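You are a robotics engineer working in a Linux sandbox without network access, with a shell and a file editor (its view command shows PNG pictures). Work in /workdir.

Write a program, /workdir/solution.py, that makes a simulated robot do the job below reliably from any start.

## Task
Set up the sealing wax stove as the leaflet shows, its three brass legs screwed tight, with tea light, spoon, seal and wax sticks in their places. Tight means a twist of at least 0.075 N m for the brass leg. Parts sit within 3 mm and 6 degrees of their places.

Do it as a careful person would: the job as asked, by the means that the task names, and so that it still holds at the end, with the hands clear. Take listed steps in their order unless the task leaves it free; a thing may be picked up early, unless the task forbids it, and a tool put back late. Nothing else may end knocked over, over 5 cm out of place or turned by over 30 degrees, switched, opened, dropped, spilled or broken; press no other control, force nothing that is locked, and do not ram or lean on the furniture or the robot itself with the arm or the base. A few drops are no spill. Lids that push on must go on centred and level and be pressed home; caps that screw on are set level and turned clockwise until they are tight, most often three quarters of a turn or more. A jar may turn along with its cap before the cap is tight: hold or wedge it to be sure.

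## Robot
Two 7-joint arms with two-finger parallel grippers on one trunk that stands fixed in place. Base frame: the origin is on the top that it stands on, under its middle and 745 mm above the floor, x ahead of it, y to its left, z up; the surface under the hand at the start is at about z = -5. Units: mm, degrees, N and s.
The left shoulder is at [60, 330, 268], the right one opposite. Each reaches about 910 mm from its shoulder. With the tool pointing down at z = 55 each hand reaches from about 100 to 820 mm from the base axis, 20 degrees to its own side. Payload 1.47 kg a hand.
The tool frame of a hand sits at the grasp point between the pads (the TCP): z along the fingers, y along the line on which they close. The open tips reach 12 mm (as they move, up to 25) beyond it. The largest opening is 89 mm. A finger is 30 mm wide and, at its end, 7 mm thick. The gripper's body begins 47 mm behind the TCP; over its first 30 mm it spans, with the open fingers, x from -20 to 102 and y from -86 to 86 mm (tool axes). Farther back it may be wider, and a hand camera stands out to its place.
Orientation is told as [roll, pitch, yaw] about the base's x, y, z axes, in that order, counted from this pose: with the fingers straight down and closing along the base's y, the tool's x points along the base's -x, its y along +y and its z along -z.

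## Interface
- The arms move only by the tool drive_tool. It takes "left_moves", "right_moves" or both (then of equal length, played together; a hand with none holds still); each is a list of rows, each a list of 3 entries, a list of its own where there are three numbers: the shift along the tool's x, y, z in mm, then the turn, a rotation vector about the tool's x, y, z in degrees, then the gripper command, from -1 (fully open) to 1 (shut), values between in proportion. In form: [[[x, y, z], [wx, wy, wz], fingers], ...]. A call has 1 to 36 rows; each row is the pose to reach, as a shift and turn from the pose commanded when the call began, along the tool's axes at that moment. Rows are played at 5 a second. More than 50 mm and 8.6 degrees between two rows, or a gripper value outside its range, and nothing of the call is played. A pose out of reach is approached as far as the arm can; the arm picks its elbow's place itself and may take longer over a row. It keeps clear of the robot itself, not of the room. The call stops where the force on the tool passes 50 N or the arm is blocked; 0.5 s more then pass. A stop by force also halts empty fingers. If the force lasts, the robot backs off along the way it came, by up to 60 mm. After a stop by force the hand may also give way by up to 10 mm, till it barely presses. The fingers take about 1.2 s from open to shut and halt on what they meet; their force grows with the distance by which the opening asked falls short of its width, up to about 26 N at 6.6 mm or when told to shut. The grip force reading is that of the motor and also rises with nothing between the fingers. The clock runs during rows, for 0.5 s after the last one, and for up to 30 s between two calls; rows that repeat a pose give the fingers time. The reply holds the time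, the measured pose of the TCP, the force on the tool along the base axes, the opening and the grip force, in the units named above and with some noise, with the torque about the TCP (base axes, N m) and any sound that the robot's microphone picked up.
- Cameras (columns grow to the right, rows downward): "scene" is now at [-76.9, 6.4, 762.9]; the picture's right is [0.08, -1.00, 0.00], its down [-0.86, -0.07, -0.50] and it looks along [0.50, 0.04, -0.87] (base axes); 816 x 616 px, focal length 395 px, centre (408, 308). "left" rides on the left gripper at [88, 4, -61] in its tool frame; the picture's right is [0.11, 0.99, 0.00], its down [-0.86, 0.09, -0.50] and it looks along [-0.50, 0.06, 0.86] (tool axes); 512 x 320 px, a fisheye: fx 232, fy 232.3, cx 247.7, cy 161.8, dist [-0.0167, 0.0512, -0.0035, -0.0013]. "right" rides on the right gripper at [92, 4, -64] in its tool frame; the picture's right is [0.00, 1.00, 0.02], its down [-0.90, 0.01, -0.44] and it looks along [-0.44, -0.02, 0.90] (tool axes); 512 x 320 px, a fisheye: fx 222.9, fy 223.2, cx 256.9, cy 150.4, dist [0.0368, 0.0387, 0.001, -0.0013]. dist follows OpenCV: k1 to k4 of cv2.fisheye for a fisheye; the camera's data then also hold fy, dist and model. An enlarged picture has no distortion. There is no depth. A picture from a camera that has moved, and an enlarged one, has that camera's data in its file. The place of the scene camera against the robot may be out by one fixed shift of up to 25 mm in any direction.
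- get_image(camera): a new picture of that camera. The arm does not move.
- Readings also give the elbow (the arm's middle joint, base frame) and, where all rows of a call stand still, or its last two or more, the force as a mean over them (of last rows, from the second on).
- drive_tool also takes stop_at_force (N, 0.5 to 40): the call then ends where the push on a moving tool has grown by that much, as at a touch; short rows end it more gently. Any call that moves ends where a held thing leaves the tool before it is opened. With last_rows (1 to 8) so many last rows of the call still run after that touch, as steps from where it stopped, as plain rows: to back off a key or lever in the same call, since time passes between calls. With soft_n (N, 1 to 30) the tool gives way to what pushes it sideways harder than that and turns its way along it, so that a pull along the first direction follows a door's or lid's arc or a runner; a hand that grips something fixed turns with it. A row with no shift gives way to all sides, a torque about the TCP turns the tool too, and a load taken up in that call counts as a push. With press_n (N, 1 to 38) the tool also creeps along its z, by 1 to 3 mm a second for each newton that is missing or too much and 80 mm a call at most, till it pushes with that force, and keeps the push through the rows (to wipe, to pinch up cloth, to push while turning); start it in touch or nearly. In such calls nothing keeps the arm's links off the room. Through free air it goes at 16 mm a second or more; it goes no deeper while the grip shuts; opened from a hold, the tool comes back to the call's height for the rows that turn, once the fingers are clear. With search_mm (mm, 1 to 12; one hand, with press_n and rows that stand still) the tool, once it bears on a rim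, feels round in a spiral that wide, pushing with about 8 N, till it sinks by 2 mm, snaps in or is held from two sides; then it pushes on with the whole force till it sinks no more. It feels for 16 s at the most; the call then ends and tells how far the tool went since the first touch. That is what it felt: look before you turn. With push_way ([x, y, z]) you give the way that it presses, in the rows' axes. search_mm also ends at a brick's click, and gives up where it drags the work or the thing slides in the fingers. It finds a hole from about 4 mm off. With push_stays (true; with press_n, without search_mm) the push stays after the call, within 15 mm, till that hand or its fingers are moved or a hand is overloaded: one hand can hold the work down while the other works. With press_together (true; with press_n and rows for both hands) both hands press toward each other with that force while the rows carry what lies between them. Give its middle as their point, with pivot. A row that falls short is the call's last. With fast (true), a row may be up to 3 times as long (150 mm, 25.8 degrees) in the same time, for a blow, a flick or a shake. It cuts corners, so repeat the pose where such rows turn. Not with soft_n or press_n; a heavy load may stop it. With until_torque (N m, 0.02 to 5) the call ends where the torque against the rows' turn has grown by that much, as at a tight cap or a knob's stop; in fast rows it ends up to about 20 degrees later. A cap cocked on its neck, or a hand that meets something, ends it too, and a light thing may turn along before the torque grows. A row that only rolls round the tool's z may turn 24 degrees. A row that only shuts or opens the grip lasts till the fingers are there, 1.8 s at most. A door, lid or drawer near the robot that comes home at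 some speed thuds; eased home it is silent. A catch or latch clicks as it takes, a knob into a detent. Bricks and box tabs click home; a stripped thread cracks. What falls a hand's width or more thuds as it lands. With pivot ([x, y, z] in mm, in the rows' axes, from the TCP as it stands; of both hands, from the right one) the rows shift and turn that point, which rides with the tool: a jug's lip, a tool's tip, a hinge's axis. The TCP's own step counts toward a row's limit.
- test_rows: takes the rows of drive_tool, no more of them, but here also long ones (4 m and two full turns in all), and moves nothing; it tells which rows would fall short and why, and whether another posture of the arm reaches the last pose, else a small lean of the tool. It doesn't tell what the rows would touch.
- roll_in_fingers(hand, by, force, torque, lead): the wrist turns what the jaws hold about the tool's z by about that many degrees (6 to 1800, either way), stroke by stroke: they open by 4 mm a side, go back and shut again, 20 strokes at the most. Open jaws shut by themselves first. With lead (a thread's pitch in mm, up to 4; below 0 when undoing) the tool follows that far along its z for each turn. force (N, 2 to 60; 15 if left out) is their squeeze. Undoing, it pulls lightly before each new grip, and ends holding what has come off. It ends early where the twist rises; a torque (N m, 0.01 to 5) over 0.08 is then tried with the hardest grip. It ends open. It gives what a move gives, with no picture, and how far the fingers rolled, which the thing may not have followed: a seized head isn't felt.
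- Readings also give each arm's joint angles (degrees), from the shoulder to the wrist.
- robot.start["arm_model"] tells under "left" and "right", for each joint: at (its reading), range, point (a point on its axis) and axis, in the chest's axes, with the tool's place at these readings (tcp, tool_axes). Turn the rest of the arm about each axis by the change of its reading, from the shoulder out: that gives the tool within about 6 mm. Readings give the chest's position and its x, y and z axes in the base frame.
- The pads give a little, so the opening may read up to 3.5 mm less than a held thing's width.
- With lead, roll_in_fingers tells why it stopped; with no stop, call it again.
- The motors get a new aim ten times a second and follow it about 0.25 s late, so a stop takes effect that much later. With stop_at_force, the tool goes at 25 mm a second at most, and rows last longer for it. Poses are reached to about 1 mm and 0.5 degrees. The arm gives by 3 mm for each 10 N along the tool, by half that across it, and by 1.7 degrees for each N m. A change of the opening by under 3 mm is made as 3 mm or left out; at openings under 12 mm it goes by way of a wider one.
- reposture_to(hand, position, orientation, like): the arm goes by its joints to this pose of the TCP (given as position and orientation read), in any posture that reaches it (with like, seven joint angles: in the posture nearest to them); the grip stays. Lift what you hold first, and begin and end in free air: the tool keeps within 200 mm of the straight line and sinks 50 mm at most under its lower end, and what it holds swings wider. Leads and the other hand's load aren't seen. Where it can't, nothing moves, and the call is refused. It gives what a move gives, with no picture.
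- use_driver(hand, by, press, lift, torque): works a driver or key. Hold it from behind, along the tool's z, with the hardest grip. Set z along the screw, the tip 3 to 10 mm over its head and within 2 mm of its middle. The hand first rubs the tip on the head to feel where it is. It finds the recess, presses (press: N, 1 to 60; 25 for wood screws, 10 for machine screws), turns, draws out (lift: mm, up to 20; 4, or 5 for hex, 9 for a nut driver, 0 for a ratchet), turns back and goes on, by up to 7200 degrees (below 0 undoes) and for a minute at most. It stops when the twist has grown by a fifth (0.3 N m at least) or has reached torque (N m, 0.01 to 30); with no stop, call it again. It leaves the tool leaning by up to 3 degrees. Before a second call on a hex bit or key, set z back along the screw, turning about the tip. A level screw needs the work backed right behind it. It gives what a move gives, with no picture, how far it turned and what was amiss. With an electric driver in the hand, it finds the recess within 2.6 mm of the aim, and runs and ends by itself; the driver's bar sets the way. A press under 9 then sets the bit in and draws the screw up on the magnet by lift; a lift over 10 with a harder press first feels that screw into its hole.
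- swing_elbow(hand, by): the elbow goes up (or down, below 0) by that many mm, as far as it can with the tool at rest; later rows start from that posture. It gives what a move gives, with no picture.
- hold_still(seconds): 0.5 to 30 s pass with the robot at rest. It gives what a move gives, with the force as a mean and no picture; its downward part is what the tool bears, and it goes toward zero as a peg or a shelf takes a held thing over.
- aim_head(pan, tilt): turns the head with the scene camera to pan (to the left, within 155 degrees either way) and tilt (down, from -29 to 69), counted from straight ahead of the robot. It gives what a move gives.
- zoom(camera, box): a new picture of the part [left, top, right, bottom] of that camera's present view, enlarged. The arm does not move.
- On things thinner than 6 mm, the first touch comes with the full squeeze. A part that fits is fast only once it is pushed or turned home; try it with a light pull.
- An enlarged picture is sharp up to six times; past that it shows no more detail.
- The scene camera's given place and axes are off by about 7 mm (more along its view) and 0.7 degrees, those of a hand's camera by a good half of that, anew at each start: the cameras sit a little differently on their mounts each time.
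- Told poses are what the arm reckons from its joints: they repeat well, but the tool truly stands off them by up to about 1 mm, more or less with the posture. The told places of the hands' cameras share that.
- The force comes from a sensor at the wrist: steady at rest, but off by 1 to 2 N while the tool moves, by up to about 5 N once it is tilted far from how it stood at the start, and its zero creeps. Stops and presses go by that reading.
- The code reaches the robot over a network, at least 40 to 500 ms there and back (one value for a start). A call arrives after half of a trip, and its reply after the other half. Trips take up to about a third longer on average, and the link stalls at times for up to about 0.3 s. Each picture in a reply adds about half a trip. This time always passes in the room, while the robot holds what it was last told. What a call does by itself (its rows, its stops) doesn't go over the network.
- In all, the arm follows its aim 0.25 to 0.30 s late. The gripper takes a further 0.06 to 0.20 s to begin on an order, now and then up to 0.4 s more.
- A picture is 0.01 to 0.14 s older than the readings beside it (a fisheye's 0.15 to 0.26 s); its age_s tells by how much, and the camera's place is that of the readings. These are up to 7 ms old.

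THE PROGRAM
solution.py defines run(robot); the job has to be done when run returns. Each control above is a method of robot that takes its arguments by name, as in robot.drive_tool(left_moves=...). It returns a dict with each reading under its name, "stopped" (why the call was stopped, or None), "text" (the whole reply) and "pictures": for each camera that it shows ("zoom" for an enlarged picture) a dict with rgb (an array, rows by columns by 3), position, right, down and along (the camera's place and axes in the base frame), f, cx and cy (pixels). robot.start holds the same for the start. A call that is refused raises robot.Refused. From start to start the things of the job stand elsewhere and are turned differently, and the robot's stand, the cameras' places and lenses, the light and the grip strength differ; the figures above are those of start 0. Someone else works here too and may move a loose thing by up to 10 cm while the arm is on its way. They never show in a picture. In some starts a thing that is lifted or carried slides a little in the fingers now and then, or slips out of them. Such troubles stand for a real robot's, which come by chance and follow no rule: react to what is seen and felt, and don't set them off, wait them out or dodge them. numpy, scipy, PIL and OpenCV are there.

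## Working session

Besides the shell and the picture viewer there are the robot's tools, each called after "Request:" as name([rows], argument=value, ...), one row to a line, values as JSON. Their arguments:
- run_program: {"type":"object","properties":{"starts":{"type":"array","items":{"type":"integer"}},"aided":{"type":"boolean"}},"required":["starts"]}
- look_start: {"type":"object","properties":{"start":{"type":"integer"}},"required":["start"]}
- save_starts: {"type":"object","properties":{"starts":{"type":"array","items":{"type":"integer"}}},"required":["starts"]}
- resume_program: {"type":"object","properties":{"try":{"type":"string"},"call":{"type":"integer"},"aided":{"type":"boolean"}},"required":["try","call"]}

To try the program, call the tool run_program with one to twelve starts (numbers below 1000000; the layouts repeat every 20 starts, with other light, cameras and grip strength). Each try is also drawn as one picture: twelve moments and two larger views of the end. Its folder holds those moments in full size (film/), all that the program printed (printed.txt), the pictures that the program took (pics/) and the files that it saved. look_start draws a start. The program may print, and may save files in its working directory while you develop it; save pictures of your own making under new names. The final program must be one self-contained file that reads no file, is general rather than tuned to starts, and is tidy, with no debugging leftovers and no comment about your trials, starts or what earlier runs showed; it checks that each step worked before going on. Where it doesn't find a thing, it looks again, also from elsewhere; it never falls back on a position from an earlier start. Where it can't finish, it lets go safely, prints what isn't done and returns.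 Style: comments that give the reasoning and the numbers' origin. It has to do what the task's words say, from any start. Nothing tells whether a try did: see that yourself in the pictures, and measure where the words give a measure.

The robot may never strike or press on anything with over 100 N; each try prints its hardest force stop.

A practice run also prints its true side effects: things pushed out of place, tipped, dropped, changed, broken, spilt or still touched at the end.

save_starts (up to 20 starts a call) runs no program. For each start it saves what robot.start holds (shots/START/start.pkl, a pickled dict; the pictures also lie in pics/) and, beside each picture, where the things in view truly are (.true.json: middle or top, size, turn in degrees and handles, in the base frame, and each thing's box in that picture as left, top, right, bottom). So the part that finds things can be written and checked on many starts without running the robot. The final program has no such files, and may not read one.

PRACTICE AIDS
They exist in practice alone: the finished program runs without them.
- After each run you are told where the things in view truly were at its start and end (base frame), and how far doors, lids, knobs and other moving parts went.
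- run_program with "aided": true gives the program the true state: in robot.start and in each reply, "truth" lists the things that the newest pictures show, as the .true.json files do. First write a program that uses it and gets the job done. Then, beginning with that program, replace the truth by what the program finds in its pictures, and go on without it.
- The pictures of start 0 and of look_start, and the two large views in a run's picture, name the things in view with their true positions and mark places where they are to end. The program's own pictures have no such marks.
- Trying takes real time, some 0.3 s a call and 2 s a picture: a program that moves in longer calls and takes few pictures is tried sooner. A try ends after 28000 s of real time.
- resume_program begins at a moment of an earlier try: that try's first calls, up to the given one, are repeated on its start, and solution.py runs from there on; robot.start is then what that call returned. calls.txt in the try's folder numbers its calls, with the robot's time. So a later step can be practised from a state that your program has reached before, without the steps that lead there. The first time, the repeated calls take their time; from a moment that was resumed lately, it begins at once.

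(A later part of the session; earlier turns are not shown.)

```bash
cd /workdir && cat src/job.py
```

```text
def leeway(bench, thing, ways, width):
    """For each way of the hand, (cost, opening): the widest opening round this width that leaves room to spare."""
    ways = np.array(ways)
    ways = np.concatenate([ways, (ways[:, 1:] + ways[:, :-1]) / 2], 1)
    others = [solid for solid in bench.solids(thing) if solid not in bench.floors]
    openings, costs = np.minimum(width + np.array([16, 8, 4.5]), WIDE), []
    for opening, price in zip(openings, (0, 5, 14)):
        shape = np.r_[hand_spheres(opening), hand_spheres(width)]
        shape[shape[:, 3] > 12, 3] += 3  # the gripper's body is known less well than its fingers
        spheres = carried(ways, shape)
        room, floor = gaps(spheres, others, 8.0).min((1, 2)), gaps(spheres, bench.floors, 2.0).min((1, 2))
        costs.append(np.where((room > 0.8) & (floor > 0.5), price + 0.8 * (8 - room) ** 2, np.inf))
    return zip(np.min(costs, 0), openings[np.argmin(costs, 0)])


def picks(bench, thing):
    """(cost, way, grip, width, opening, fit for seating) for each hold that the hand has room for, the best first."""
    if not thing.upright:
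        thing.pose = alike(thing, thing.pose, pose(axes=np.array([Z, np.cross(thing.pose[:3, 2], Z), 0 * Z]).T))
    top = apply(thing.pose, thing.points)[:, 2].max()
    found = []
    for cost, hold, width, seats in thing.holds():
        tools = [tool for tool in thing.pose @ np.array(thing.turns()) @ hold
                 if tool[2, 2] < -0.42 and abs(tool[2, 1]) < 0.53]
        ways = []
        for tool in tools:
            # Out between the pads until the tips clear the part, then back along the fingers.
            up = unit(Z - tool[:3, 1] * tool[2, 1])
            tips = apply(tool, [(x, 0, tip_reach(width)) for x in (-16, 16)])[:, 2].min()
            near = shifted(tool, up * max(top - tips + 5, 18))
            ways.append([shifted(near, 25 * Z - 40 * tool[:3, 2]), near, tool])
        for way, (price, opening) in zip(ways, leeway(bench, thing, ways, width) if ways else []):
            if price < np.inf:
                found.append((cost + price + 50 * abs(way[2][2, 1]), way, inv(way[2]) @ thing.pose, width, opening, seats))
    return sorted(found, key=first)


def seat_goals(thing):
    return [(0, thing.seat @ turn) for turn in thing.turns()]


def spot_goals(bench, thing, upright):
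    """(cost, pose) for setting a part down on bare, roomy places of the mat, standing or lying."""
    axes, height = max(thing.rests, key=lambda rest: (rest[0][2, 2] > 0.5) == upright)
    rest = pose(Z * height * thing.scale - axes @ thing.middle * [1, 1, 0], axes)
    spots = bench.on_base(list(product(range(-280, 281, 35), range(-100, 141, 30), [-22])))
    room = gaps(np.c_[spots + 8 * Z, np.zeros(len(spots))], [s for s in bench.solids(thing) if s not in bench.floors[:2]], 90.0)
    room -= np.hypot(*apply(rest, thing.points)[:, :2].T).max()
    cost = 0.05 * np.linalg.norm(spots - thing.seat[:3, 3], axis=1) + 0.4 * np.maximum(0, 55 - room)
    chosen = []
    for i in np.argsort(cost):
        if room[i] > 15 and len(chosen) < 6 and all(np.linalg.norm(spots[i] - spots[j]) > 60 for j in chosen):
            chosen.append(i)
    return [(cost[i], pose(spots[i], rot(Z, yaw)) @ rest) for i in chosen for yaw in range(0, 360, 20)]


def placing(bench, arm, thing, grip, width, goals, seating):
    """(cost, q, arm, way, goal, opening) for the best of the goals that the arm can bring the part to, or None."""
    entry = thing.entry if seating else 0
    ways = [[shifted(goal @ inv(grip), Z * up) for up in (entry + (85 if seating else 55), entry + 10, 0)]
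            for _, goal in goals]
    scene_eye, options = camera_pose(bench.camera.lens)[:3, 3], []
    for (cost, goal), way, (price, opening) in zip(goals, ways, leeway(bench, thing, ways, width) if ways else []):
        if price < np.inf:
            # The scene camera should see the part in the hand too, and from another side than the hand's camera.
            points = apply(way[1] @ grip, thing.points[::7])
            seen = in_sight(scene_eye, points, carried(way[1], hand_spheres(width))).mean()
            along = unit(scene_eye - points[0]) @ unit((way[1] @ arm.bracket)[:3, 3] - points[0])
            options.append((cost + price + 30 * (1 - seen) + 40 * max(0, along - 0.5), arm, way, goal, opening))
    if seating and type(thing) is Leg and len(options) < len(goals):
        return None  # the hand has to turn right round there
    shape, solids = np.r_[hand_spheres(width), carried(grip, thing.spheres())], bench.solids(thing)
    return cheapest(options, lambda _, way: arm.posture_for(way, shape, solids))


def plan(bench, thing, holds, goals, seating):
    """(q, arm, way, grip, width, opening) for the best pick from which one of the goals can be reached, or None."""
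    solids, placings, blocked, found = bench.solids(), {}, set(), []
    for cost, way, grip, width, opening, seats in holds:
        if len(found) > 40 or found and cost > found[0][1] + 25:
            break
        for arm in bench.arms if seats or not seating else []:
            # Holds that differ only by a turn about the vertical place alike; those that only shift reach alike.
            kind = (arm, width, *np.round((goals[0][1] @ inv(grip))[2], 2), round(np.linalg.norm(grip[:3, 3])),
                    round(grip[0, 3]))
            bearing = (arm, *np.round(way[2][:3, :3], 2).flat)
            if bearing in blocked or not placings.get(kind, True):
                continue
            posture = arm.posture_for(way, hand_spheres(opening), solids)
            if not posture:
                blocked.add(bearing)
                continue
            if kind not in placings:
                placings[kind] = placing(bench, arm, thing, grip, width, goals, seating)
            if placings[kind]:
                stretch = 0.04 * np.linalg.norm(thing.centre - arm.chain.point[0])
                found.append((cost + 0.2 * posture[0] + placings[kind][0] + stretch, cost,
                              posture[1], arm, way, grip, width, opening))
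    return min(found, key=first)[2:] if found else None


def pick(bench, thing, q, arm, way, grip, width, opening):
    above, near, tool = way
    note("pick", thing.name, arm.hand, tool[:3, 3], orientation_of(tool[:3, :3]), "open", opening, "q", q)  # DEV
    arm.other.rest()
    arm.drive(opening=opening)
    arm.travel(q, way)
    if arm.touch(near, 8):
        arm.drive(above)
        raise Trouble(f"something is in the way to the {thing.name}")
    try:
        # A last look: the part may have been moved meanwhile, and the arm's own error drops out at this distance.
        view, solids = bench.look(arm, thing.centre, thing.radius + 20), bench.solids(thing)
        at = fit(thing, [view], thing.pose, (3, 3, 0.01, 0.01, 0.01, 0.3), solids)
        rating = rating_of(thing, [view], at, solids)
        judge(bench, "near", thing, [view], at, rating)  # DEV
        if rating < 0.6 * thing.sure or apart(thing, at, thing.pose)[0] > 3:
            raise Trouble(f"the {thing.name} is no longer where it was")
        for aside in (0, 1.2, -1.2):  # the widest part leaves the fingers less than a millimetre of room
            shift = apply(at - thing.pose, thing.middle) + aside * tool[:3, 1]
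            arm.settle_at(shifted(near, shift))
            arm.touch(shifted(tool, shift), 2.5)
            if np.linalg.norm((arm.measured() - tool)[:3, 3] - shift) < 2.5:
                break
            arm.drive(shifted(near, shift), step=5)
        else:
            raise Trouble(f"the fingers met something beside the {thing.name}")
        # Far enough under its width for the full squeeze, yet not shut, as the tips go deeper on their way.
        arm.drive(opening=max(width - 11, 0))
        if not -4.5 < arm.opening - width < 3:
            arm.drive(opening=opening)
            raise Trouble(f"the fingers missed the {thing.name}")
        arm.held, arm.grip, thing.pose = thing, grip, None
        arm.nominal = grip  # DEV
    finally:
        arm.drive(near, step=5)
        arm.drive(above)


def sighting(bench, eye, arm, seating):
    """A view of the held part; over the base it is shifted to fit the base itself. Gives the shift too."""
    thing, at = arm.held, arm.measured() @ arm.grip
    view = bench.look(eye, apply(at, thing.middle / 2), thing.radius + 35)
    stray = np.zeros(3)
    if seating:
        thing.pose, base = at, bench.base
        stray = (base.pose - fit(base, [view], base.pose, (1, 1, 0.01, 0.001, 0.001, 0.001), bench.solids(),
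                                 (2.5, 1.5, 1)))[:3, 3]
        thing.pose, view.told = None, shifted(view.told, stray)
    return view, stray


def in_fingers(thing, views, tool, grip, opening, solids):
    """(rating, pose) of a held part if it has kept its place in the fingers, and the same if it has slid."""
    at = tool @ grip
    # Between the pads it can only slide and turn in their plane.
    shifts = np.array(list(product(np.arange(-12, 12.1, 1.5), [0], np.arange(-12, 15.1, 1.5)))) @ tool[:3, :3].T
    pads, tried = tool @ pose((0, 0, tip_reach(opening) - 6)), []
    for pitch in range(-24, 25, 6):
        turned = pads @ pose(axes=rot(Y, pitch)) @ inv(pads) @ at
        ratings = sum(rate(thing, view, turned, shifts, 1.5, solids) for view in views)
        tried.append((ratings.max(), shifted(turned, shifts[ratings.argmax()])))
    starts = [at] + [start for _, start in sorted(tried, key=first)[-2:]]
    return (best_fit(thing, views, [at], (0.7, 0.3, 0.4, 0.2, 0.3, 0.5), solids, tool[:3, :3]),
            best_fit(thing, views, starts, (5, 0.4, 5, 1, 8, 3), solids, tool[:3, :3]))


def weigh_up(bench, arm, seating):
    """Correct arm.grip by what the cameras show; gives how far the arm truly stands from its told place."""
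    thing, solids = arm.held.off_the_mat(), bench.solids()
    own, stray = sighting(bench, arm, arm, seating)
    views, tool = [own, sighting(bench, None, arm, seating)[0]], shifted(arm.measured(), stray)
    if seating:
        try:
            points = apply(tool @ arm.grip, thing.points[thing.points[:, 2] < 10][::5])
            bench.hover(points, distance=250, arms=[arm.other], abeam=tool[:3, 1])
            views.append(sighting(bench, arm.other, arm, seating)[0])
        except Trouble:
            note("no side view")  # DEV
            pass
        arm.other.rest()
    kept, slid = in_fingers(thing, views, tool, arm.grip, arm.opening, solids)
    own_gain = rating_of(thing, [own], slid[1], solids) / rating_of(thing, [own], kept[1], solids)
    rating, at = slid if slid[0] > 1.1 * kept[0] and own_gain > 1.12 else kept
    judge(bench, "held", arm.held, views, at, rating)  # DEV
    change = inv(tool) @ at @ inv(arm.grip)  # DEV
    note("grip change", apply(inv(tool) @ at - arm.grip, thing.middle), rotvec(change[:3, :3]), "kept %.2f slid %.2f own %.2f" % (kept[0], slid[0], own_gain))  # DEV
    arm.grip = inv(tool) @ at
    return stray


def line_up(bench, arm, goal, height, seating):
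    """Bring the held part to a height straight over the goal; gives the tool's told pose with the part at the goal."""
    thing = arm.held
    for _ in range(4):
        stray = weigh_up(bench, arm, seating)
        now = arm.measured() @ arm.grip
        wanted = shifted(alike(thing, goal, now), -stray)
        tool = wanted @ inv(arm.grip)
        off, turned = apart(thing, shifted(wanted, height * Z), now)
        note("line up", off, turned)  # DEV
        if turned > 25:
            raise Trouble(f"the {thing.name} has turned too far in the fingers")
        arm.settle_at(shifted(tool, height * Z))
        if off < 2 and turned < 2:
            break
    return tool


def put(bench, arm, width, goals, seating):
    """Carry the held part to the best of the goals, lower it until it bears, and let go."""
    thing = arm.held
    choice = placing(bench, arm, thing, arm.grip, width, goals, seating)
    if not choice:
        raise Trouble(f"no room to set the {thing.name} down")
    _, q, _, way, goal, opening = choice
    above, near, tool = way
    note("put", thing.name, seating, tool[:3, 3], orientation_of(tool[:3, :3]), "open", opening, "q", q)  # DEV
    height = (near - tool)[2, 3]
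    arm.travel(q, way, level=type(thing) is Spoon)
    try:
        arm.touch(near, 8)
        if seating:
            insert(bench, arm, goal, height)
        else:
            tool = line_up(bench, arm, goal, height, False)
            arm.touch(shifted(tool, -5 * Z))
        if seating and type(thing) is Leg:
            screw(arm, thing)
        arm.held, thing.pose = None, goal
        arm.drive(opening=opening)
    finally:
        arm.drive(shifted(arm.aim, (height + 15) * Z), step=5)
        arm.drive(shifted(arm.aim, max((above - arm.aim)[2, 3], 0) * Z))


def insert(bench, arm, goal, height):
    thing = arm.held
    proud = 5 if type(thing) is Leg else 1.3  # a leg sinks only to the start of its thread
    for _ in range(3):
        tool = line_up(bench, arm, goal, height, True)
        arm.touch(shifted(tool, -2.5 * Z))
        note("short of seat", arm.measured()[2, 3] - tool[2, 3])  # DEV
        if arm.measured()[2, 3] - tool[2, 3] > proud:
            arm.drive(settle=2, press_n=6, search_mm=2.5, push_way=(-arm.aim[2, :3]).tolist())
            note("short of seat after search", arm.measured()[2, 3] - tool[2, 3])  # DEV
        if arm.measured()[2, 3] - tool[2, 3] <= proud:
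            return
        arm.drive(shifted(tool, height * Z), step=4)
    raise Trouble(f"the {thing.name} does not go into its seat")


def screw(arm, leg):
    """Screw on the leg that the hand has just set on its stud."""
    stud = pose((arm.measured() @ arm.grip)[:3, 3])
    spare = lambda: arm.chain.high[6] - 8 - arm.q[6] * np.sign(arm.chain.axis[6] @ arm.chain.tool[:3, 2])
    note("spare", spare())  # DEV
    start = arm.aim
    arm.play([stud @ pose(-Z * turn / 360, rot(Z, -turn)) @ inv(stud) @ start
              for turn in np.linspace(0, min(spare(), 90), 16)[1:]], until_torque=0.12)
    arm.held, leg.pose = None, leg.seat
    arm.drive(opening=leg.width + 10)
    hold = next(leg.holds())[1]
    arm.settle_at(alike(leg, stud, arm.aim @ inv(hold)) @ hold)
    for _ in range(4):
        reply = arm.call("roll_in_fingers", hand=arm.hand, by=1800, lead=leg.scale, torque=0.1)
        arm.aim = arm.measured()
        if "twist" in reply["text"]:
            break
    note("roll keys", [key for key in reply if not key.startswith(("left", "right"))], reply["stopped"])  # DEV
    arm.drive(opening=leg.width + 8)
    if spare() < 60:
        arm.drive(arm.aim @ pose(axes=rot(Z, -60)), turn=20)
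    arm.call("hold_still", seconds=2)
    note("zero", arm.read("torque"))  # DEV
    arm.drive(opening=0)
    for _ in range(6):
        arm.drive(arm.aim @ pose(axes=rot(Z, 7)), turn=3.5, settle=0, until_torque=0.16)
    for _ in range(4):
        arm.call("hold_still", seconds=2)
        note("twist", arm.read("torque"))  # DEV


def is_seated(bench, thing, arm):
    """Whether the hand's camera and the scene camera both show the part in its place."""
    thing.pose = thing.seat
    solids = bench.solids(thing)
    views = []
    for _ in range(2):
        arm = bench.hover(apply(thing.seat, thing.points[thing.points[:, 2] > thing.middle[2]][::9]), views, arms=[arm], but=thing)
        views.append(bench.look(arm, thing.centre, thing.radius + 35))
    rating, at = best_fit(thing.off_the_mat(), views, [thing.seat, shifted(thing.seat, 0.7 * thing.entry * Z)], (2, 2, 3, 3, 3, 4), solids)
    off, turned = apart(thing, at, thing.seat)
    judge(bench, "seated", thing, views, at, rating)  # DEV
    note("seated?", apply(at - thing.seat, thing.middle), turned)  # DEV
    return rating > 0.5 * thing.sure and off < 2.2 and turned < 5


def set_aside(bench, thing, holds):
    """Move a part to a roomy spot on the mat, standing if the hand can manage that. Gives whether it was moved."""
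    for upright in sorted({True, thing.upright}, reverse=True):
        goals = spot_goals(bench, thing, upright)
        choice = plan(bench, thing, holds, goals, False) if goals else None
        if choice:
            pick(bench, thing, *choice)
            put(bench, choice[1], choice[4], goals, False)
            return True
    return False


def advance(bench, thing):
    """One pick and place that brings a part nearer to its seat."""
    bench.check_others(thing)
    bench.locate(thing)
    holds = picks(bench, thing)
    choice = plan(bench, thing, holds, seat_goals(thing), True) if thing.upright else None
    if choice:
        pick(bench, thing, *choice)
        put(bench, choice[1], choice[4], seat_goals(thing), True)
        thing.done = is_seated(bench, thing, choice[1])
    elif not set_aside(bench, thing, holds):
        raise Trouble(f"no hand can take the {thing.name}")


def run(robot):
    bench = Bench(robot)
    try:
        bench.set_up()
        for thing in bench.things:
            for _ in range(4):
                if STATE["n"] > 1150:  # DEV
                    return  # DEV
                try:
                    advance(bench, thing)
                except Trouble as trouble:
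                    note("TROUBLE", trouble)  # DEV
                    for arm in bench.arms:
                        if arm.held:
                            put(bench, arm, arm.opening, spot_goals(bench, arm.held, True), False)
                    bench.rest()
                if thing.done:
                    break
    finally:
        finish(bench)  # DEV
```

```bash
cd /workdir && cat src/kin.py src/body.py src/room.py src/arm.py
```

```text
from itertools import product

import numpy as np
import cv2
from scipy.spatial.transform import Rotation

X, Y, Z = np.eye(3)


def unit(v):
    v = np.asarray(v, float)
    return v / np.linalg.norm(v, axis=-1, keepdims=True)


def rot(axis, degrees):
    """Rotation matrices about one axis, for one angle or an array of them."""
    x, y, z = unit(axis)
    k = np.array([[0, -z, y], [z, 0, -x], [-y, x, 0]])
    a = np.radians(np.asarray(degrees, float))[..., None, None]
    return np.eye(3) + np.sin(a) * k + (1 - np.cos(a)) * (k @ k)


def rotvec(matrix):
    return Rotation.from_matrix(matrix).as_rotvec(degrees=True)


def from_rotvec(vector):
    return Rotation.from_rotvec(vector, degrees=True).as_matrix()


def pose(position=(0, 0, 0), axes=np.eye(3)):
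    t = np.eye(4)
    t[:3, :3], t[:3, 3] = axes, position
    return t


def apply(t, points):
    return np.asarray(points, float) @ t[:3, :3].T + t[:3, 3]


def shifted(t, by):
    return pose(t[:3, 3] + by, t[:3, :3])


def wrap(degrees, period=360):
    return (degrees + period / 2) % period - period / 2


def first(items):
    return items[0]


inv = np.linalg.inv
DOWN = np.diag([-1.0, 1.0, -1.0])  # the tool's axes at orientation [0, 0, 0]


def axes_of(orientation):
    return Rotation.from_euler("xyz", orientation, degrees=True).as_matrix() @ DOWN


def orientation_of(axes):
    return Rotation.from_matrix(axes @ DOWN).as_euler("xyz", degrees=True)


class Chain:
    """Kinematics of one arm, taken from robot.start["arm_model"] and wound back to all joints at zero."""

    def __init__(self, start, hand):
        model = start["arm_model"][hand]
        t = pose(start["chest position"], np.array(start["chest axes"]).T)
        self.point, self.axis = [], []
        for point, axis, reading in zip(model["point"], model["axis"], model["at"]):
            self.point.append(apply(t, point))
            self.axis.append(np.round(t[:3, :3] @ axis))
            back = rot(axis, -reading)
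            t = t @ pose(point - back @ point, back)
        self.tool = t @ pose(model["tcp"], np.array(model["tool_axes"]).T)
        self.low, self.high = np.array(model["range"]).T

    def joint(self, i, angles):
        t = np.zeros(np.shape(angles) + (4, 4))
        t[..., :3, :3] = rot(self.axis[i], angles)
        t[..., :3, 3] = self.point[i] - t[..., :3, :3] @ self.point[i]
        t[..., 3, 3] = 1
        return t

    def links(self, q):
        """How each of the seven links has moved from its place at zero, for joint angles q (..., 7)."""
        q = np.asarray(q, float)
        moves = [self.joint(0, q[..., 0])]
        for i in range(1, 7):
            moves.append(moves[-1] @ self.joint(i, q[..., i]))
        return moves

    def forward(self, q):
        return self.links(q)[-1] @ self.tool

    def postures(self, target, step=8.0, spare=8.0):
        """The joint angles that give the tool's pose, about step degrees apart, by a sweep of the last joint.

        The first three axes meet in the shoulder and the fifth and sixth in the wrist, so the distance between
        these two points fixes the elbow, and the shoulder's bearing from the wrist fixes joints five and six.
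        """
        shoulder, elbow, wrist = self.point[0], self.point[3], self.point[4]
        sign = self.axis[0][2]
        q7 = np.arange(self.low[6] + spare, self.high[6] - spare, 0.5)
        sixth = target @ inv(self.tool) @ self.joint(6, -q7)
        home = shoulder - (sixth[:, :3, :3] @ wrist + sixth[:, :3, 3])
        upper, fore = shoulder - elbow, wrist - elbow
        a, b = np.linalg.norm(upper), np.linalg.norm(fore)
        found = []
        with np.errstate(invalid="ignore"):
            inner = np.arccos((a * a + b * b - (home**2).sum(1)) / (2 * a * b))
            q4 = np.degrees(np.arctan2(upper[0], upper[2]) - np.arctan2(fore[0], fore[2]) - inner) % 360
            in4 = rot(Y, -q4) @ upper - fore
            in6 = np.einsum("nji,nj->ni", sixth[:, :3, :3], home)
            swing = np.arccos(in4[:, 2] / np.hypot(in6[:, 0], in6[:, 2]))
        for branch in (swing, -swing):
            q6 = np.degrees(branch - np.arctan2(in6[:, 0], in6[:, 2]))
            in5 = np.einsum("nij,nj->ni", rot(Y, q6), in6)
            q5 = np.degrees(np.arctan2(in4[:, 1], in4[:, 0]) - np.arctan2(in5[:, 1], in5[:, 0]))
            r = sixth[:, :3, :3] @ rot(Y, -q6) @ rot(Z, -q5) @ rot(Y, -q4)
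            q1 = np.degrees(np.arctan2(r[:, 1, 2], r[:, 0, 2]))
            q2 = np.degrees(np.arctan2(np.hypot(r[:, 0, 2], r[:, 1, 2]), r[:, 2, 2]))
            q3 = np.degrees(np.arctan2(r[:, 2, 1], -r[:, 2, 0]))
            for half, lean in ((0, q2), (180, -q2)):
                found.append(np.stack([sign * q1 + half, lean, sign * q3 + half, q4, sign * q5, q6, q7], 1))
        q = wrap(np.concatenate(found))
        q = q[((q >= self.low + spare) & (q <= self.high - spare)).all(1)]
        way = np.cumsum(np.linalg.norm(np.diff(q, axis=0, prepend=q[:1]), axis=1))
        return q[np.unique(way // step, return_index=True)[1]]


def beads(a, b, radius, gap=None):
    """Spheres [x, y, z, radius] in a row from a to b."""
    a, b = np.array(a, float), np.array(b, float)
    n = int(np.ceil(np.linalg.norm(b - a) / (gap or radius))) + 1
    return np.c_[np.linspace(a, b, n), np.full(n, radius)]


# The right arm at zero as spheres round its shoulder, by link; the left arm is its mirror image. The joints' places
# are those of arm_model, the radii and the housings that bulge to one side were measured in the scene picture.
LINK_SPHERES = {
    0: np.r_[beads((0, 0, -215), (0, 0, 0), 50), beads((0, 40, 0), (0, 90, 0), 52)],
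    1: np.r_[beads((0, 100, 40), (0, 95, 90), 44), beads((0, 60, 110), (0, 0, 125), 50), [[0, 0, 175, 48]]],
    2: beads((10, 0, 215), (52, 0, 293), 50),
    3: np.r_[beads((52, -40, 293), (52, -90, 293), 50), beads((30, -95, 320), (-25, -92, 385), 44),
             beads((-25, -45, 385), (-25, 0, 385), 48), [[-25, 0, 440, 44]]],
    4: np.r_[beads((-25, 0, 490), (-25, -5, 535), 42), beads((-25, -45, 560), (-25, -65, 635), 40)],
    5: np.r_[beads((-25, 0, 635), (-101, 0, 635), 44), [[-101, 0, 670, 42]]],
}


def tip_reach(opening):
    """How far the finger tips stand beyond the TCP: they swing on 55 mm links, 12 mm when open, 25 at most."""
    return np.sqrt(55.0**2 - (opening / 2 - 9) ** 2) - 29.9


def hand_spheres(opening):
    """The gripper as spheres in the tool frame: finger plates with their ribs, knuckles, body and camera."""
    tip, half = tip_reach(opening), opening / 2
    side = [beads((-12.5, half + 3.5, z), (12.5, half + 3.5, z), 3.5, 6.3) for z in (tip - 3.5, tip - 9)]
    side += [beads((x, half + 3.5, tip - 15), (x, half + 3.5, tip - 38), 3.5, 6) for x in (-12.5, 12.5)]
    side += [beads((0, half + 7, tip - 14), (0, half + 7, tip - 36), 7)]
    side += [beads((x, half + 12, tip - 47), (x, half + 26, tip - 61), 11) for x in (-6, 6)]
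    side += [[[0, 42 + 0.7 * half, -55 - 0.3 * half, 15], [0, 45 + 0.3 * half, -80, 14]]]
    side += [beads((x, 8, -60), (x, 36, -60), 14) for x in (-7, 7)] + [[[0, 26, -80, 29], [0, 18, -108, 36]]]
    side = np.concatenate(side + [beads((-42, 6, -90), (-42, 6, -110), 17)])  # the box on the gripper's back
    middle = [beads((0, 0, -135), (0, 0, -185), 41), [[0, -44, -157, 14], [0, 44, -157, 14]],
              [[96, 3, -75, 25]], beads((40, 0, -108), (80, 3, -85), 10, 16)]
    return np.concatenate([side, side * [1, -1, 1, 1]] + middle)


def carried(moves, spheres):
    """Spheres (n, 4) moved by each of the transforms (..., 4, 4)."""
    centres = np.einsum("...ij,nj->...ni", moves[..., :3, :3], spheres[:, :3]) + moves[..., None, :3, 3]
    return np.concatenate([centres, np.broadcast_to(spheres[:, 3:], centres.shape[:-1] + (1,))], -1)


def arm_spheres(chain, q, first=0):
    moves = chain.links(q)
    mirror, shoulder = [1, chain.axis[0][2], 1, 1], np.r_[chain.point[0], 0]
    return np.concatenate([carried(moves[i], s * mirror + shoulder) for i, s in LINK_SPHERES.items() if i >= first], -2)


class Solid:
    """A box, or with round_=True a cylinder along z, that lies between two corners in some frame."""

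    def __init__(self, frame, low, high, round_=False):
        low, high = np.array(low, float), np.array(high, float)
        self.frame, self.half, self.round = frame @ pose((low + high) / 2), (high - low) / 2, round_
        self.extent = np.abs(self.frame[:3, :3]) @ self.half
        self.top = self.frame[2, 3] + self.extent[2]

    def distance(self, points):
        local = (points - self.frame[:3, 3]) @ self.frame[:3, :3]
        if self.round:
            out = np.stack([np.hypot(local[..., 0], local[..., 1]), np.abs(local[..., 2])], -1) - self.half[1:]
        else:
            out = np.abs(local) - self.half
        return np.linalg.norm(np.maximum(out, 0), axis=-1) + np.minimum(out.max(-1), 0)


def drum(frame, radius, bottom, top, at=(0, 0)):
    return Solid(frame, (at[0] - radius, at[1] - radius, bottom), (at[0] + radius, at[1] + radius, top), True)


FAR = 40.0  # more room than this counts as free


def gaps(spheres, solids, far=FAR):
    """For each sphere (..., 4), its distance to the nearest solid, or far at most."""
    flat = spheres.reshape(-1, 4)
    least = np.full(len(flat), far)
    low, high = (flat[:, :3] - flat[:, 3:] - far).T.copy(), (flat[:, :3] + flat[:, 3:] + far).T.copy()
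    lowest, highest = low.min(1), high.max(1)
    for solid in solids:
        a, b = solid.frame[:3, 3] - solid.extent, solid.frame[:3, 3] + solid.extent
        if (lowest > b).any() or (highest < a).any():
            continue
        near = np.flatnonzero(((low < b[:, None]) & (high > a[:, None])).all(0))
        if len(near):
            least[near] = np.minimum(least[near], solid.distance(flat[near, :3]) - flat[near, 3])
    return least.reshape(spheres.shape[:-1])


def sphere_gap(a, b):
    """The least distance between two sets of spheres, (..., n, 4) and (..., m, 4)."""
    p, q = a[..., :3], b[..., :3]
    square = (p * p).sum(-1)[..., None] + (q * q).sum(-1)[..., None, :] - 2 * p @ np.swapaxes(q, -1, -2)
    return (np.sqrt(np.abs(square)) - a[..., 3:] - b[..., None, :, 3]).min((-1, -2))


# The robot's fixed parts, as the hand cameras show them: the camera mast's foot, neck, cross block and leaning
# pole, the head, and the arms' foot plates and flanges.
MAST = [
    drum(pose(), 56, -15, 58), drum(pose(), 36, 58, 90), Solid(pose(), (-128, -30, 88), (78, 30, 112)),
    drum(pose((-12, 0, 110), rot(Y, -14)), 22, 0, 680), Solid(pose(), (-220, -70, 700), (-50, 70, 840)),
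]
FEET = [solid for y in (-330, 330) for solid in (
    Solid(pose((60, y, 0)), (-75, -75, -15), (75, 75, 2)), drum(pose(), 64, 0, 14, (60, y)))]


def walls(board):
    """The corner of the room in which the bench stands, round the middle of the project board's top.

    The board is fixed on the bench: the side wall is 615 mm to its right, the back wall 370 mm behind it, with a
    shelf high up. The leaflet leans back by 30 degrees from 166 mm behind; it may stand further to either side.
    """
    return [
        Solid(board, (612, -2000, -100), (900, 600, 2000)), Solid(board, (-2000, 365, -100), (900, 600, 2000)),
        Solid(board, (-700, 120, 620), (900, 600, 2000)),
        Solid(board @ pose((0, 166, -12), rot(X, -28)), (-300, 0, -100), (300, 200, 305)),
    ]


class Trouble(Exception):
    """A step did not work out; the caller looks again and has another go."""


WIDE = 88.7
# The gripper's command against the opening that it gives.
OPENINGS, COMMANDS = [0, 7.9, 12.8, 22.0, 44.8, 66.8, WIDE], [1, 0.8, 0.7, 0.5, 0, -0.5, -1]
LINK_MARGIN = 14.0  # the links' spheres are good to about 10 mm, and the arm lands a few degrees off a posture asked
OWN_MARGIN = 28.0  # below this the robot may itself refuse a posture
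TRAVEL_MARGIN = 22.0
REST = np.array([0.0, -25, 0, 125, 0, 80, 0])  # hand high and straight ahead of its shoulder, beside the board


class Arm:
    """One arm: what it was last told, how much room it has, and moves that keep it clear of everything known."""

    def __init__(self, bench, hand):
        self.bench, self.hand = bench, hand
        self.chain = Chain(bench.robot.start, hand)
        self.aim = self.measured()
        self.asked = WIDE  # the opening last asked for
        self.held, self.grip = None, None  # the thing in the fingers and its pose in the tool frame
        self.camera = Camera(hand, bench.robot.start["pictures"][hand])
        self.bracket = inv(self.aim) @ camera_pose(self.camera.lens)  # the camera's told pose in the tool frame
        self.rng = np.random.default_rng(0)

    def read(self, name):
        return np.array(self.bench.readings[f"{self.hand}_{name}"], float)

    def measured(self):
        return pose(self.read("position"), axes_of(self.read("orientation")))

    @property
    def q(self):
        return self.read("joint angles")

    @property
    def opening(self):
        return float(self.read("grip_width"))

    @property
    def other(self):
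        return next(arm for arm in self.bench.arms if arm is not self)

    def shape(self):
        """The hand and its load as spheres in the tool frame."""
        load = [carried(self.grip, self.held.spheres())] if self.held else []
        return np.concatenate([hand_spheres(self.opening)] + load)

    def spheres(self, laden=True):
        shape = self.shape() if laden else hand_spheres(self.opening)
        return np.r_[arm_spheres(self.chain, self.q), carried(self.measured(), shape)]

    def spheres_aside(self):
        """Where the arm is while the other one works: at rest, unless it holds something."""
        if self.held:
            return self.spheres()
        return np.r_[arm_spheres(self.chain, REST), carried(self.chain.forward(REST), hand_spheres(WIDE))]

    def own_room(self, q, shape, other):
        """In postures q, the room from wrist and hand to the own shoulder, and from this arm to the other."""
        links = np.concatenate([arm_spheres(self.chain, q), carried(self.chain.forward(q), shape[shape[:, 3] > 6])], 1)
        ends = np.cumsum([len(spheres) for spheres in LINK_SPHERES.values()])
        return np.minimum(sphere_gap(links[:, ends[3]:], links[:, :ends[1]]), sphere_gap(links[:, ends[0]:], other))

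    def link_room(self, q, shape, solids, other):
        """The room that the links have to spare in postures q."""
        return np.minimum(gaps(arm_spheres(self.chain, q, 1), solids).min(1) - LINK_MARGIN,
                          self.own_room(q, shape, other) - OWN_MARGIN)

    def posture_for(self, poses, shape, solids, stay=0.0):
        """(cost, q): the best posture at the first pose from which the arm can run straight through the others.

        stay is the cost of each degree by which it differs from the present posture.
        """
        start = self.chain.postures(poses[0], 10.0, 8.0)
        start = now = start[(np.abs(start[:, [2, 4]]) < [100, 130]).all(1)]
        room, jump = np.full(len(start), FAR), np.zeros(len(start))
        other = self.other.spheres_aside()
        for i, target in enumerate(poses):
            if i:
                options = self.chain.postures(target, 3.0, 5.0)
                if not len(options):
                    return None
                apart = np.linalg.norm(now[:, None] - options, axis=-1)
                now, jump = options[apart.argmin(1)], np.maximum(jump, apart.min(1))
            if not len(now):
                return None
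            room = np.minimum(room, self.link_room(now, shape, solids, other))
        # Elbow up, wrist untwisted and away from its straight (singular) state, and room to spare.
        cost = (np.abs(start[:, 2]) + 0.4 * np.abs(start[:, 4]) + 3 * np.clip(20 - now[:, 5], 0, 25)
                + 3 * np.maximum(0, 50 - now[:, 3]) + np.maximum(0, np.abs(start[:, 0] - 40) - 70)
                + 4 * np.maximum(0, 15 - room) + jump + stay * np.linalg.norm(start - self.q, axis=1))
        cost[(room < 0) | (jump > 60)] = np.inf
        return (cost.min(), start[cost.argmin()]) if np.isfinite(cost.min()) else None

    def path_to(self, goal, level=False):
        """Postures that lead to the goal by straight runs in joint space (two random trees, then short cuts).

        With level, what is upright in the hand now stays so within 20 degrees.
        """
        shape, solids, other = self.shape(), self.bench.solids(but=self.held), self.other.spheres()
        up = self.measured()[2, :3]
        ends = np.array([self.q, goal])

        def room(q):
            tool = self.chain.forward(q)
            return np.stack([self.link_room(q, shape, solids, other),
                             gaps(carried(tool, shape), solids).min(1) - TRAVEL_MARGIN,
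                             100 * level * (tool[:, 2, :3] @ up - np.cos(np.radians(20)))], 1)

        # An end may itself be tight (the arm can start close to the wall): near it, no tighter will do.
        short = np.minimum(room(ends) - 0.5, 0)

        def free(a, b):
            q = np.linspace(a, b, int(np.abs((b - a) * [1, 1, 1, 1, 0.6, 0.6, 0.3]).max() / 1.5) + 2)
            nearness = np.clip(1.2 - np.linalg.norm((q[:, None] - ends)[..., :6], axis=-1) / 25, 0, 1)
            return bool((room(q) >= (nearness[..., None] * short).min(1)).all())

        if free(*ends):
            return [goal]
        low = np.maximum(np.minimum(ends.min(0), REST) - 35, self.chain.low + 8)
        high = np.minimum(np.maximum(ends.max(0), REST) + 35, self.chain.high - 8)
        trees = [[[ends[0]]], [[ends[1]]]]
        for i in range(400):
            sample = self.rng.uniform(low, high)
            if i % 3 < 2:  # mostly postures with the hand high and pointing down
                sample[1:6] = REST[1:6] + self.rng.uniform(-20, 25) * np.array([1, 0, -1, 0, 0])
                sample[[3, 5]] += self.rng.uniform(-10, 15) * np.array([1, -1])
            met = []
            for tree in trees:
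                branch = min(tree, key=lambda b: np.linalg.norm((b[-1] - sample)[:6]))
                if free(branch[-1], sample):
                    tree.append(branch + [sample])
                    met.append(tree[-1])
                elif free(branch[-1], 0.7 * branch[-1] + 0.3 * sample):
                    tree.append(branch + [0.7 * branch[-1] + 0.3 * sample])
            if len(met) == 2:
                way, path, at = met[0] + met[1][-2::-1], [], 0
                while at < len(way) - 1:
                    at = next(j for j in range(len(way) - 1, at, -1) if j == at + 1 or free(way[at], way[j]))
                    path.append(way[at])
                return path
        raise Trouble(f"no clear way for the {self.hand} arm")

    def travel(self, goal, way, level=False):
        """Go through free air to the first pose of a way, in the posture goal or another that serves the way.

        reposture_to keeps the elbow on the plan, but where it dislikes a posture, or at the shoulder's singular
        state, it picks another one and a way there that nobody checked. So it gets only short, roomy pieces;
        drive_tool does the others, and the way is planned anew whenever the links have strayed from it.
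        """
        path, stuck = self.path_to(goal, level), 0
        for _ in range(40):
            start, shape = self.q, hand_spheres(self.opening)
            pieces = np.ceil(np.abs((path[0] - start) / [45, 45, 45, 45, 60, 60, 170]).max() + 1e-6)
            run = np.linspace(start, start + (path[0] - start) / pieces, 12)
            body = np.concatenate([arm_spheres(self.chain, run, 1), carried(self.chain.forward(run), shape)], 1)
            roomy = (min(self.own_room(run, shape, self.other.spheres()).min(), gaps(body, MAST + FEET).min()) > 38
                     and abs(run[-1, 1]) > 7 and abs(run[-1, 5]) > 10)
            if not roomy:
                pieces = np.ceil(np.abs((path[0] - start) / [30, 30, 30, 30, 40, 40, 50]).max() + 1e-6)
            q = start + (path[0] - start) / pieces
            path = path[1:] if pieces == 1 else path
            if roomy:
                self.aim = self.chain.forward(q) if path else way[0]
                reply = self.call("reposture_to", hand=self.hand, position=self.aim[:3, 3].tolist(),
                                  orientation=orientation_of(self.aim[:3, :3]).tolist(), like=q.tolist())
            else:
                track = list(self.chain.forward(np.linspace(start, q, min(int(np.abs(q - start).sum() / 5) + 3, 35))))
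                reply = self.play(track[1:] + ([] if path else [way[0]]))
            if reply["stopped"]:
                raise Trouble(reply["stopped"])
            if np.linalg.norm((self.measured() - self.aim)[:3, 3]) > 6:
                self.aim = self.measured()
                raise Trouble(f"the {self.hand} arm fell short")
            if not path:
                return
            if pieces > 1 and np.linalg.norm(self.q - start) < 0.2 * np.linalg.norm(q - start):
                # What is left is a swing of the elbow, which drive_tool does not make.
                stuck += 1
                note("stuck", self.q, path[0], len(path))  # DEV
                choice = self.posture_for(way, self.shape(), self.bench.solids(), stay=3)
                if stuck > 3 or not choice:
                    break
                goal = choice[1]
            elif np.abs(arm_spheres(self.chain, self.q, 2) - arm_spheres(self.chain, q, 2)).max() < 8:
                continue
            path = self.path_to(goal, level)
        raise Trouble(f"the {self.hand} arm does not keep to its way")

    def rest(self):
        """Make way for the other arm and for the scene camera."""
        goal = np.r_[REST[:6], np.clip(self.q[6], -150, 150)]
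        if not self.held and np.abs(self.q - goal)[:6].max() > 8:
            self.travel(goal, [self.chain.forward(goal)])

    def call(self, name, **arguments):
        try:
            reply = self.bench.call(name, **arguments)
        except Trouble:
            self.aim = self.measured()
            raise
        if reply["stopped"]:
            self.aim = self.measured()
        if self.held and self.opening < self.asked + 3:
            lost, self.held.pose, self.held = self.held, None, None
            raise Trouble(f"the {lost.name} slipped out of the fingers")
        return reply

    def drive(self, target=None, opening=None, step=15.0, turn=6.0, settle=1, **options):
        """Move straight to the target, by at most step mm and turn degrees a row, and stay for settle rows."""
        target = self.aim if target is None else target
        self.asked = self.asked if opening is None else opening
        change = inv(self.aim) @ target
        shift, spin = change[:3, 3], rotvec(change[:3, :3])
        n = int(np.clip(np.ceil(max(np.linalg.norm(shift) / step, np.linalg.norm(spin) / turn)), 1, 36 - settle))
        parts = np.minimum(np.arange(1, n + settle + 1) / n, 1)
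        return self.play([self.aim @ pose(shift * k, from_rotvec(spin * k)) for k in parts], **options)

    def settle_at(self, target):
        """Move to the target, and then once more by what the readings say is left, which can be half a millimetre."""
        if self.touch(target, 4):
            raise Trouble(f"the {self.hand} hand met something")
        left = (target - self.measured())[:3, 3]
        if 0.15 < np.linalg.norm(left) < 1.5:
            self.drive(shifted(target, left), settle=2)

    def touch(self, target, step=1.5):
        """Move gently toward the target; gives whether something stopped the hand on the way.

        The force reading wavers by a newton or two on the move, so a stop counts only if it comes twice in one place.
        """
        for _ in range(6):
            before = self.measured()
            if not self.drive(target, step=step, stop_at_force=5)["stopped"]:
                return False
            if np.linalg.norm((self.measured() - before)[:3, 3]) < 0.5:
                break
            step = min(step, 2)
        return True

    def play(self, poses, **options):
        """One drive_tool call with a row for each pose."""
        changes = inv(self.aim) @ np.array(poses)
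        command = float(np.interp(self.asked, OPENINGS, COMMANDS))
        rows = [[t[:3, 3].tolist(), rotvec(t[:3, :3]).tolist(), command] for t in changes]
        self.aim = poses[-1]
        reply = self.call("drive_tool", **{f"{self.hand}_moves": rows}, **options)
        if "press_n" in options or "soft_n" in options:
            self.aim = self.measured()
        return reply
```

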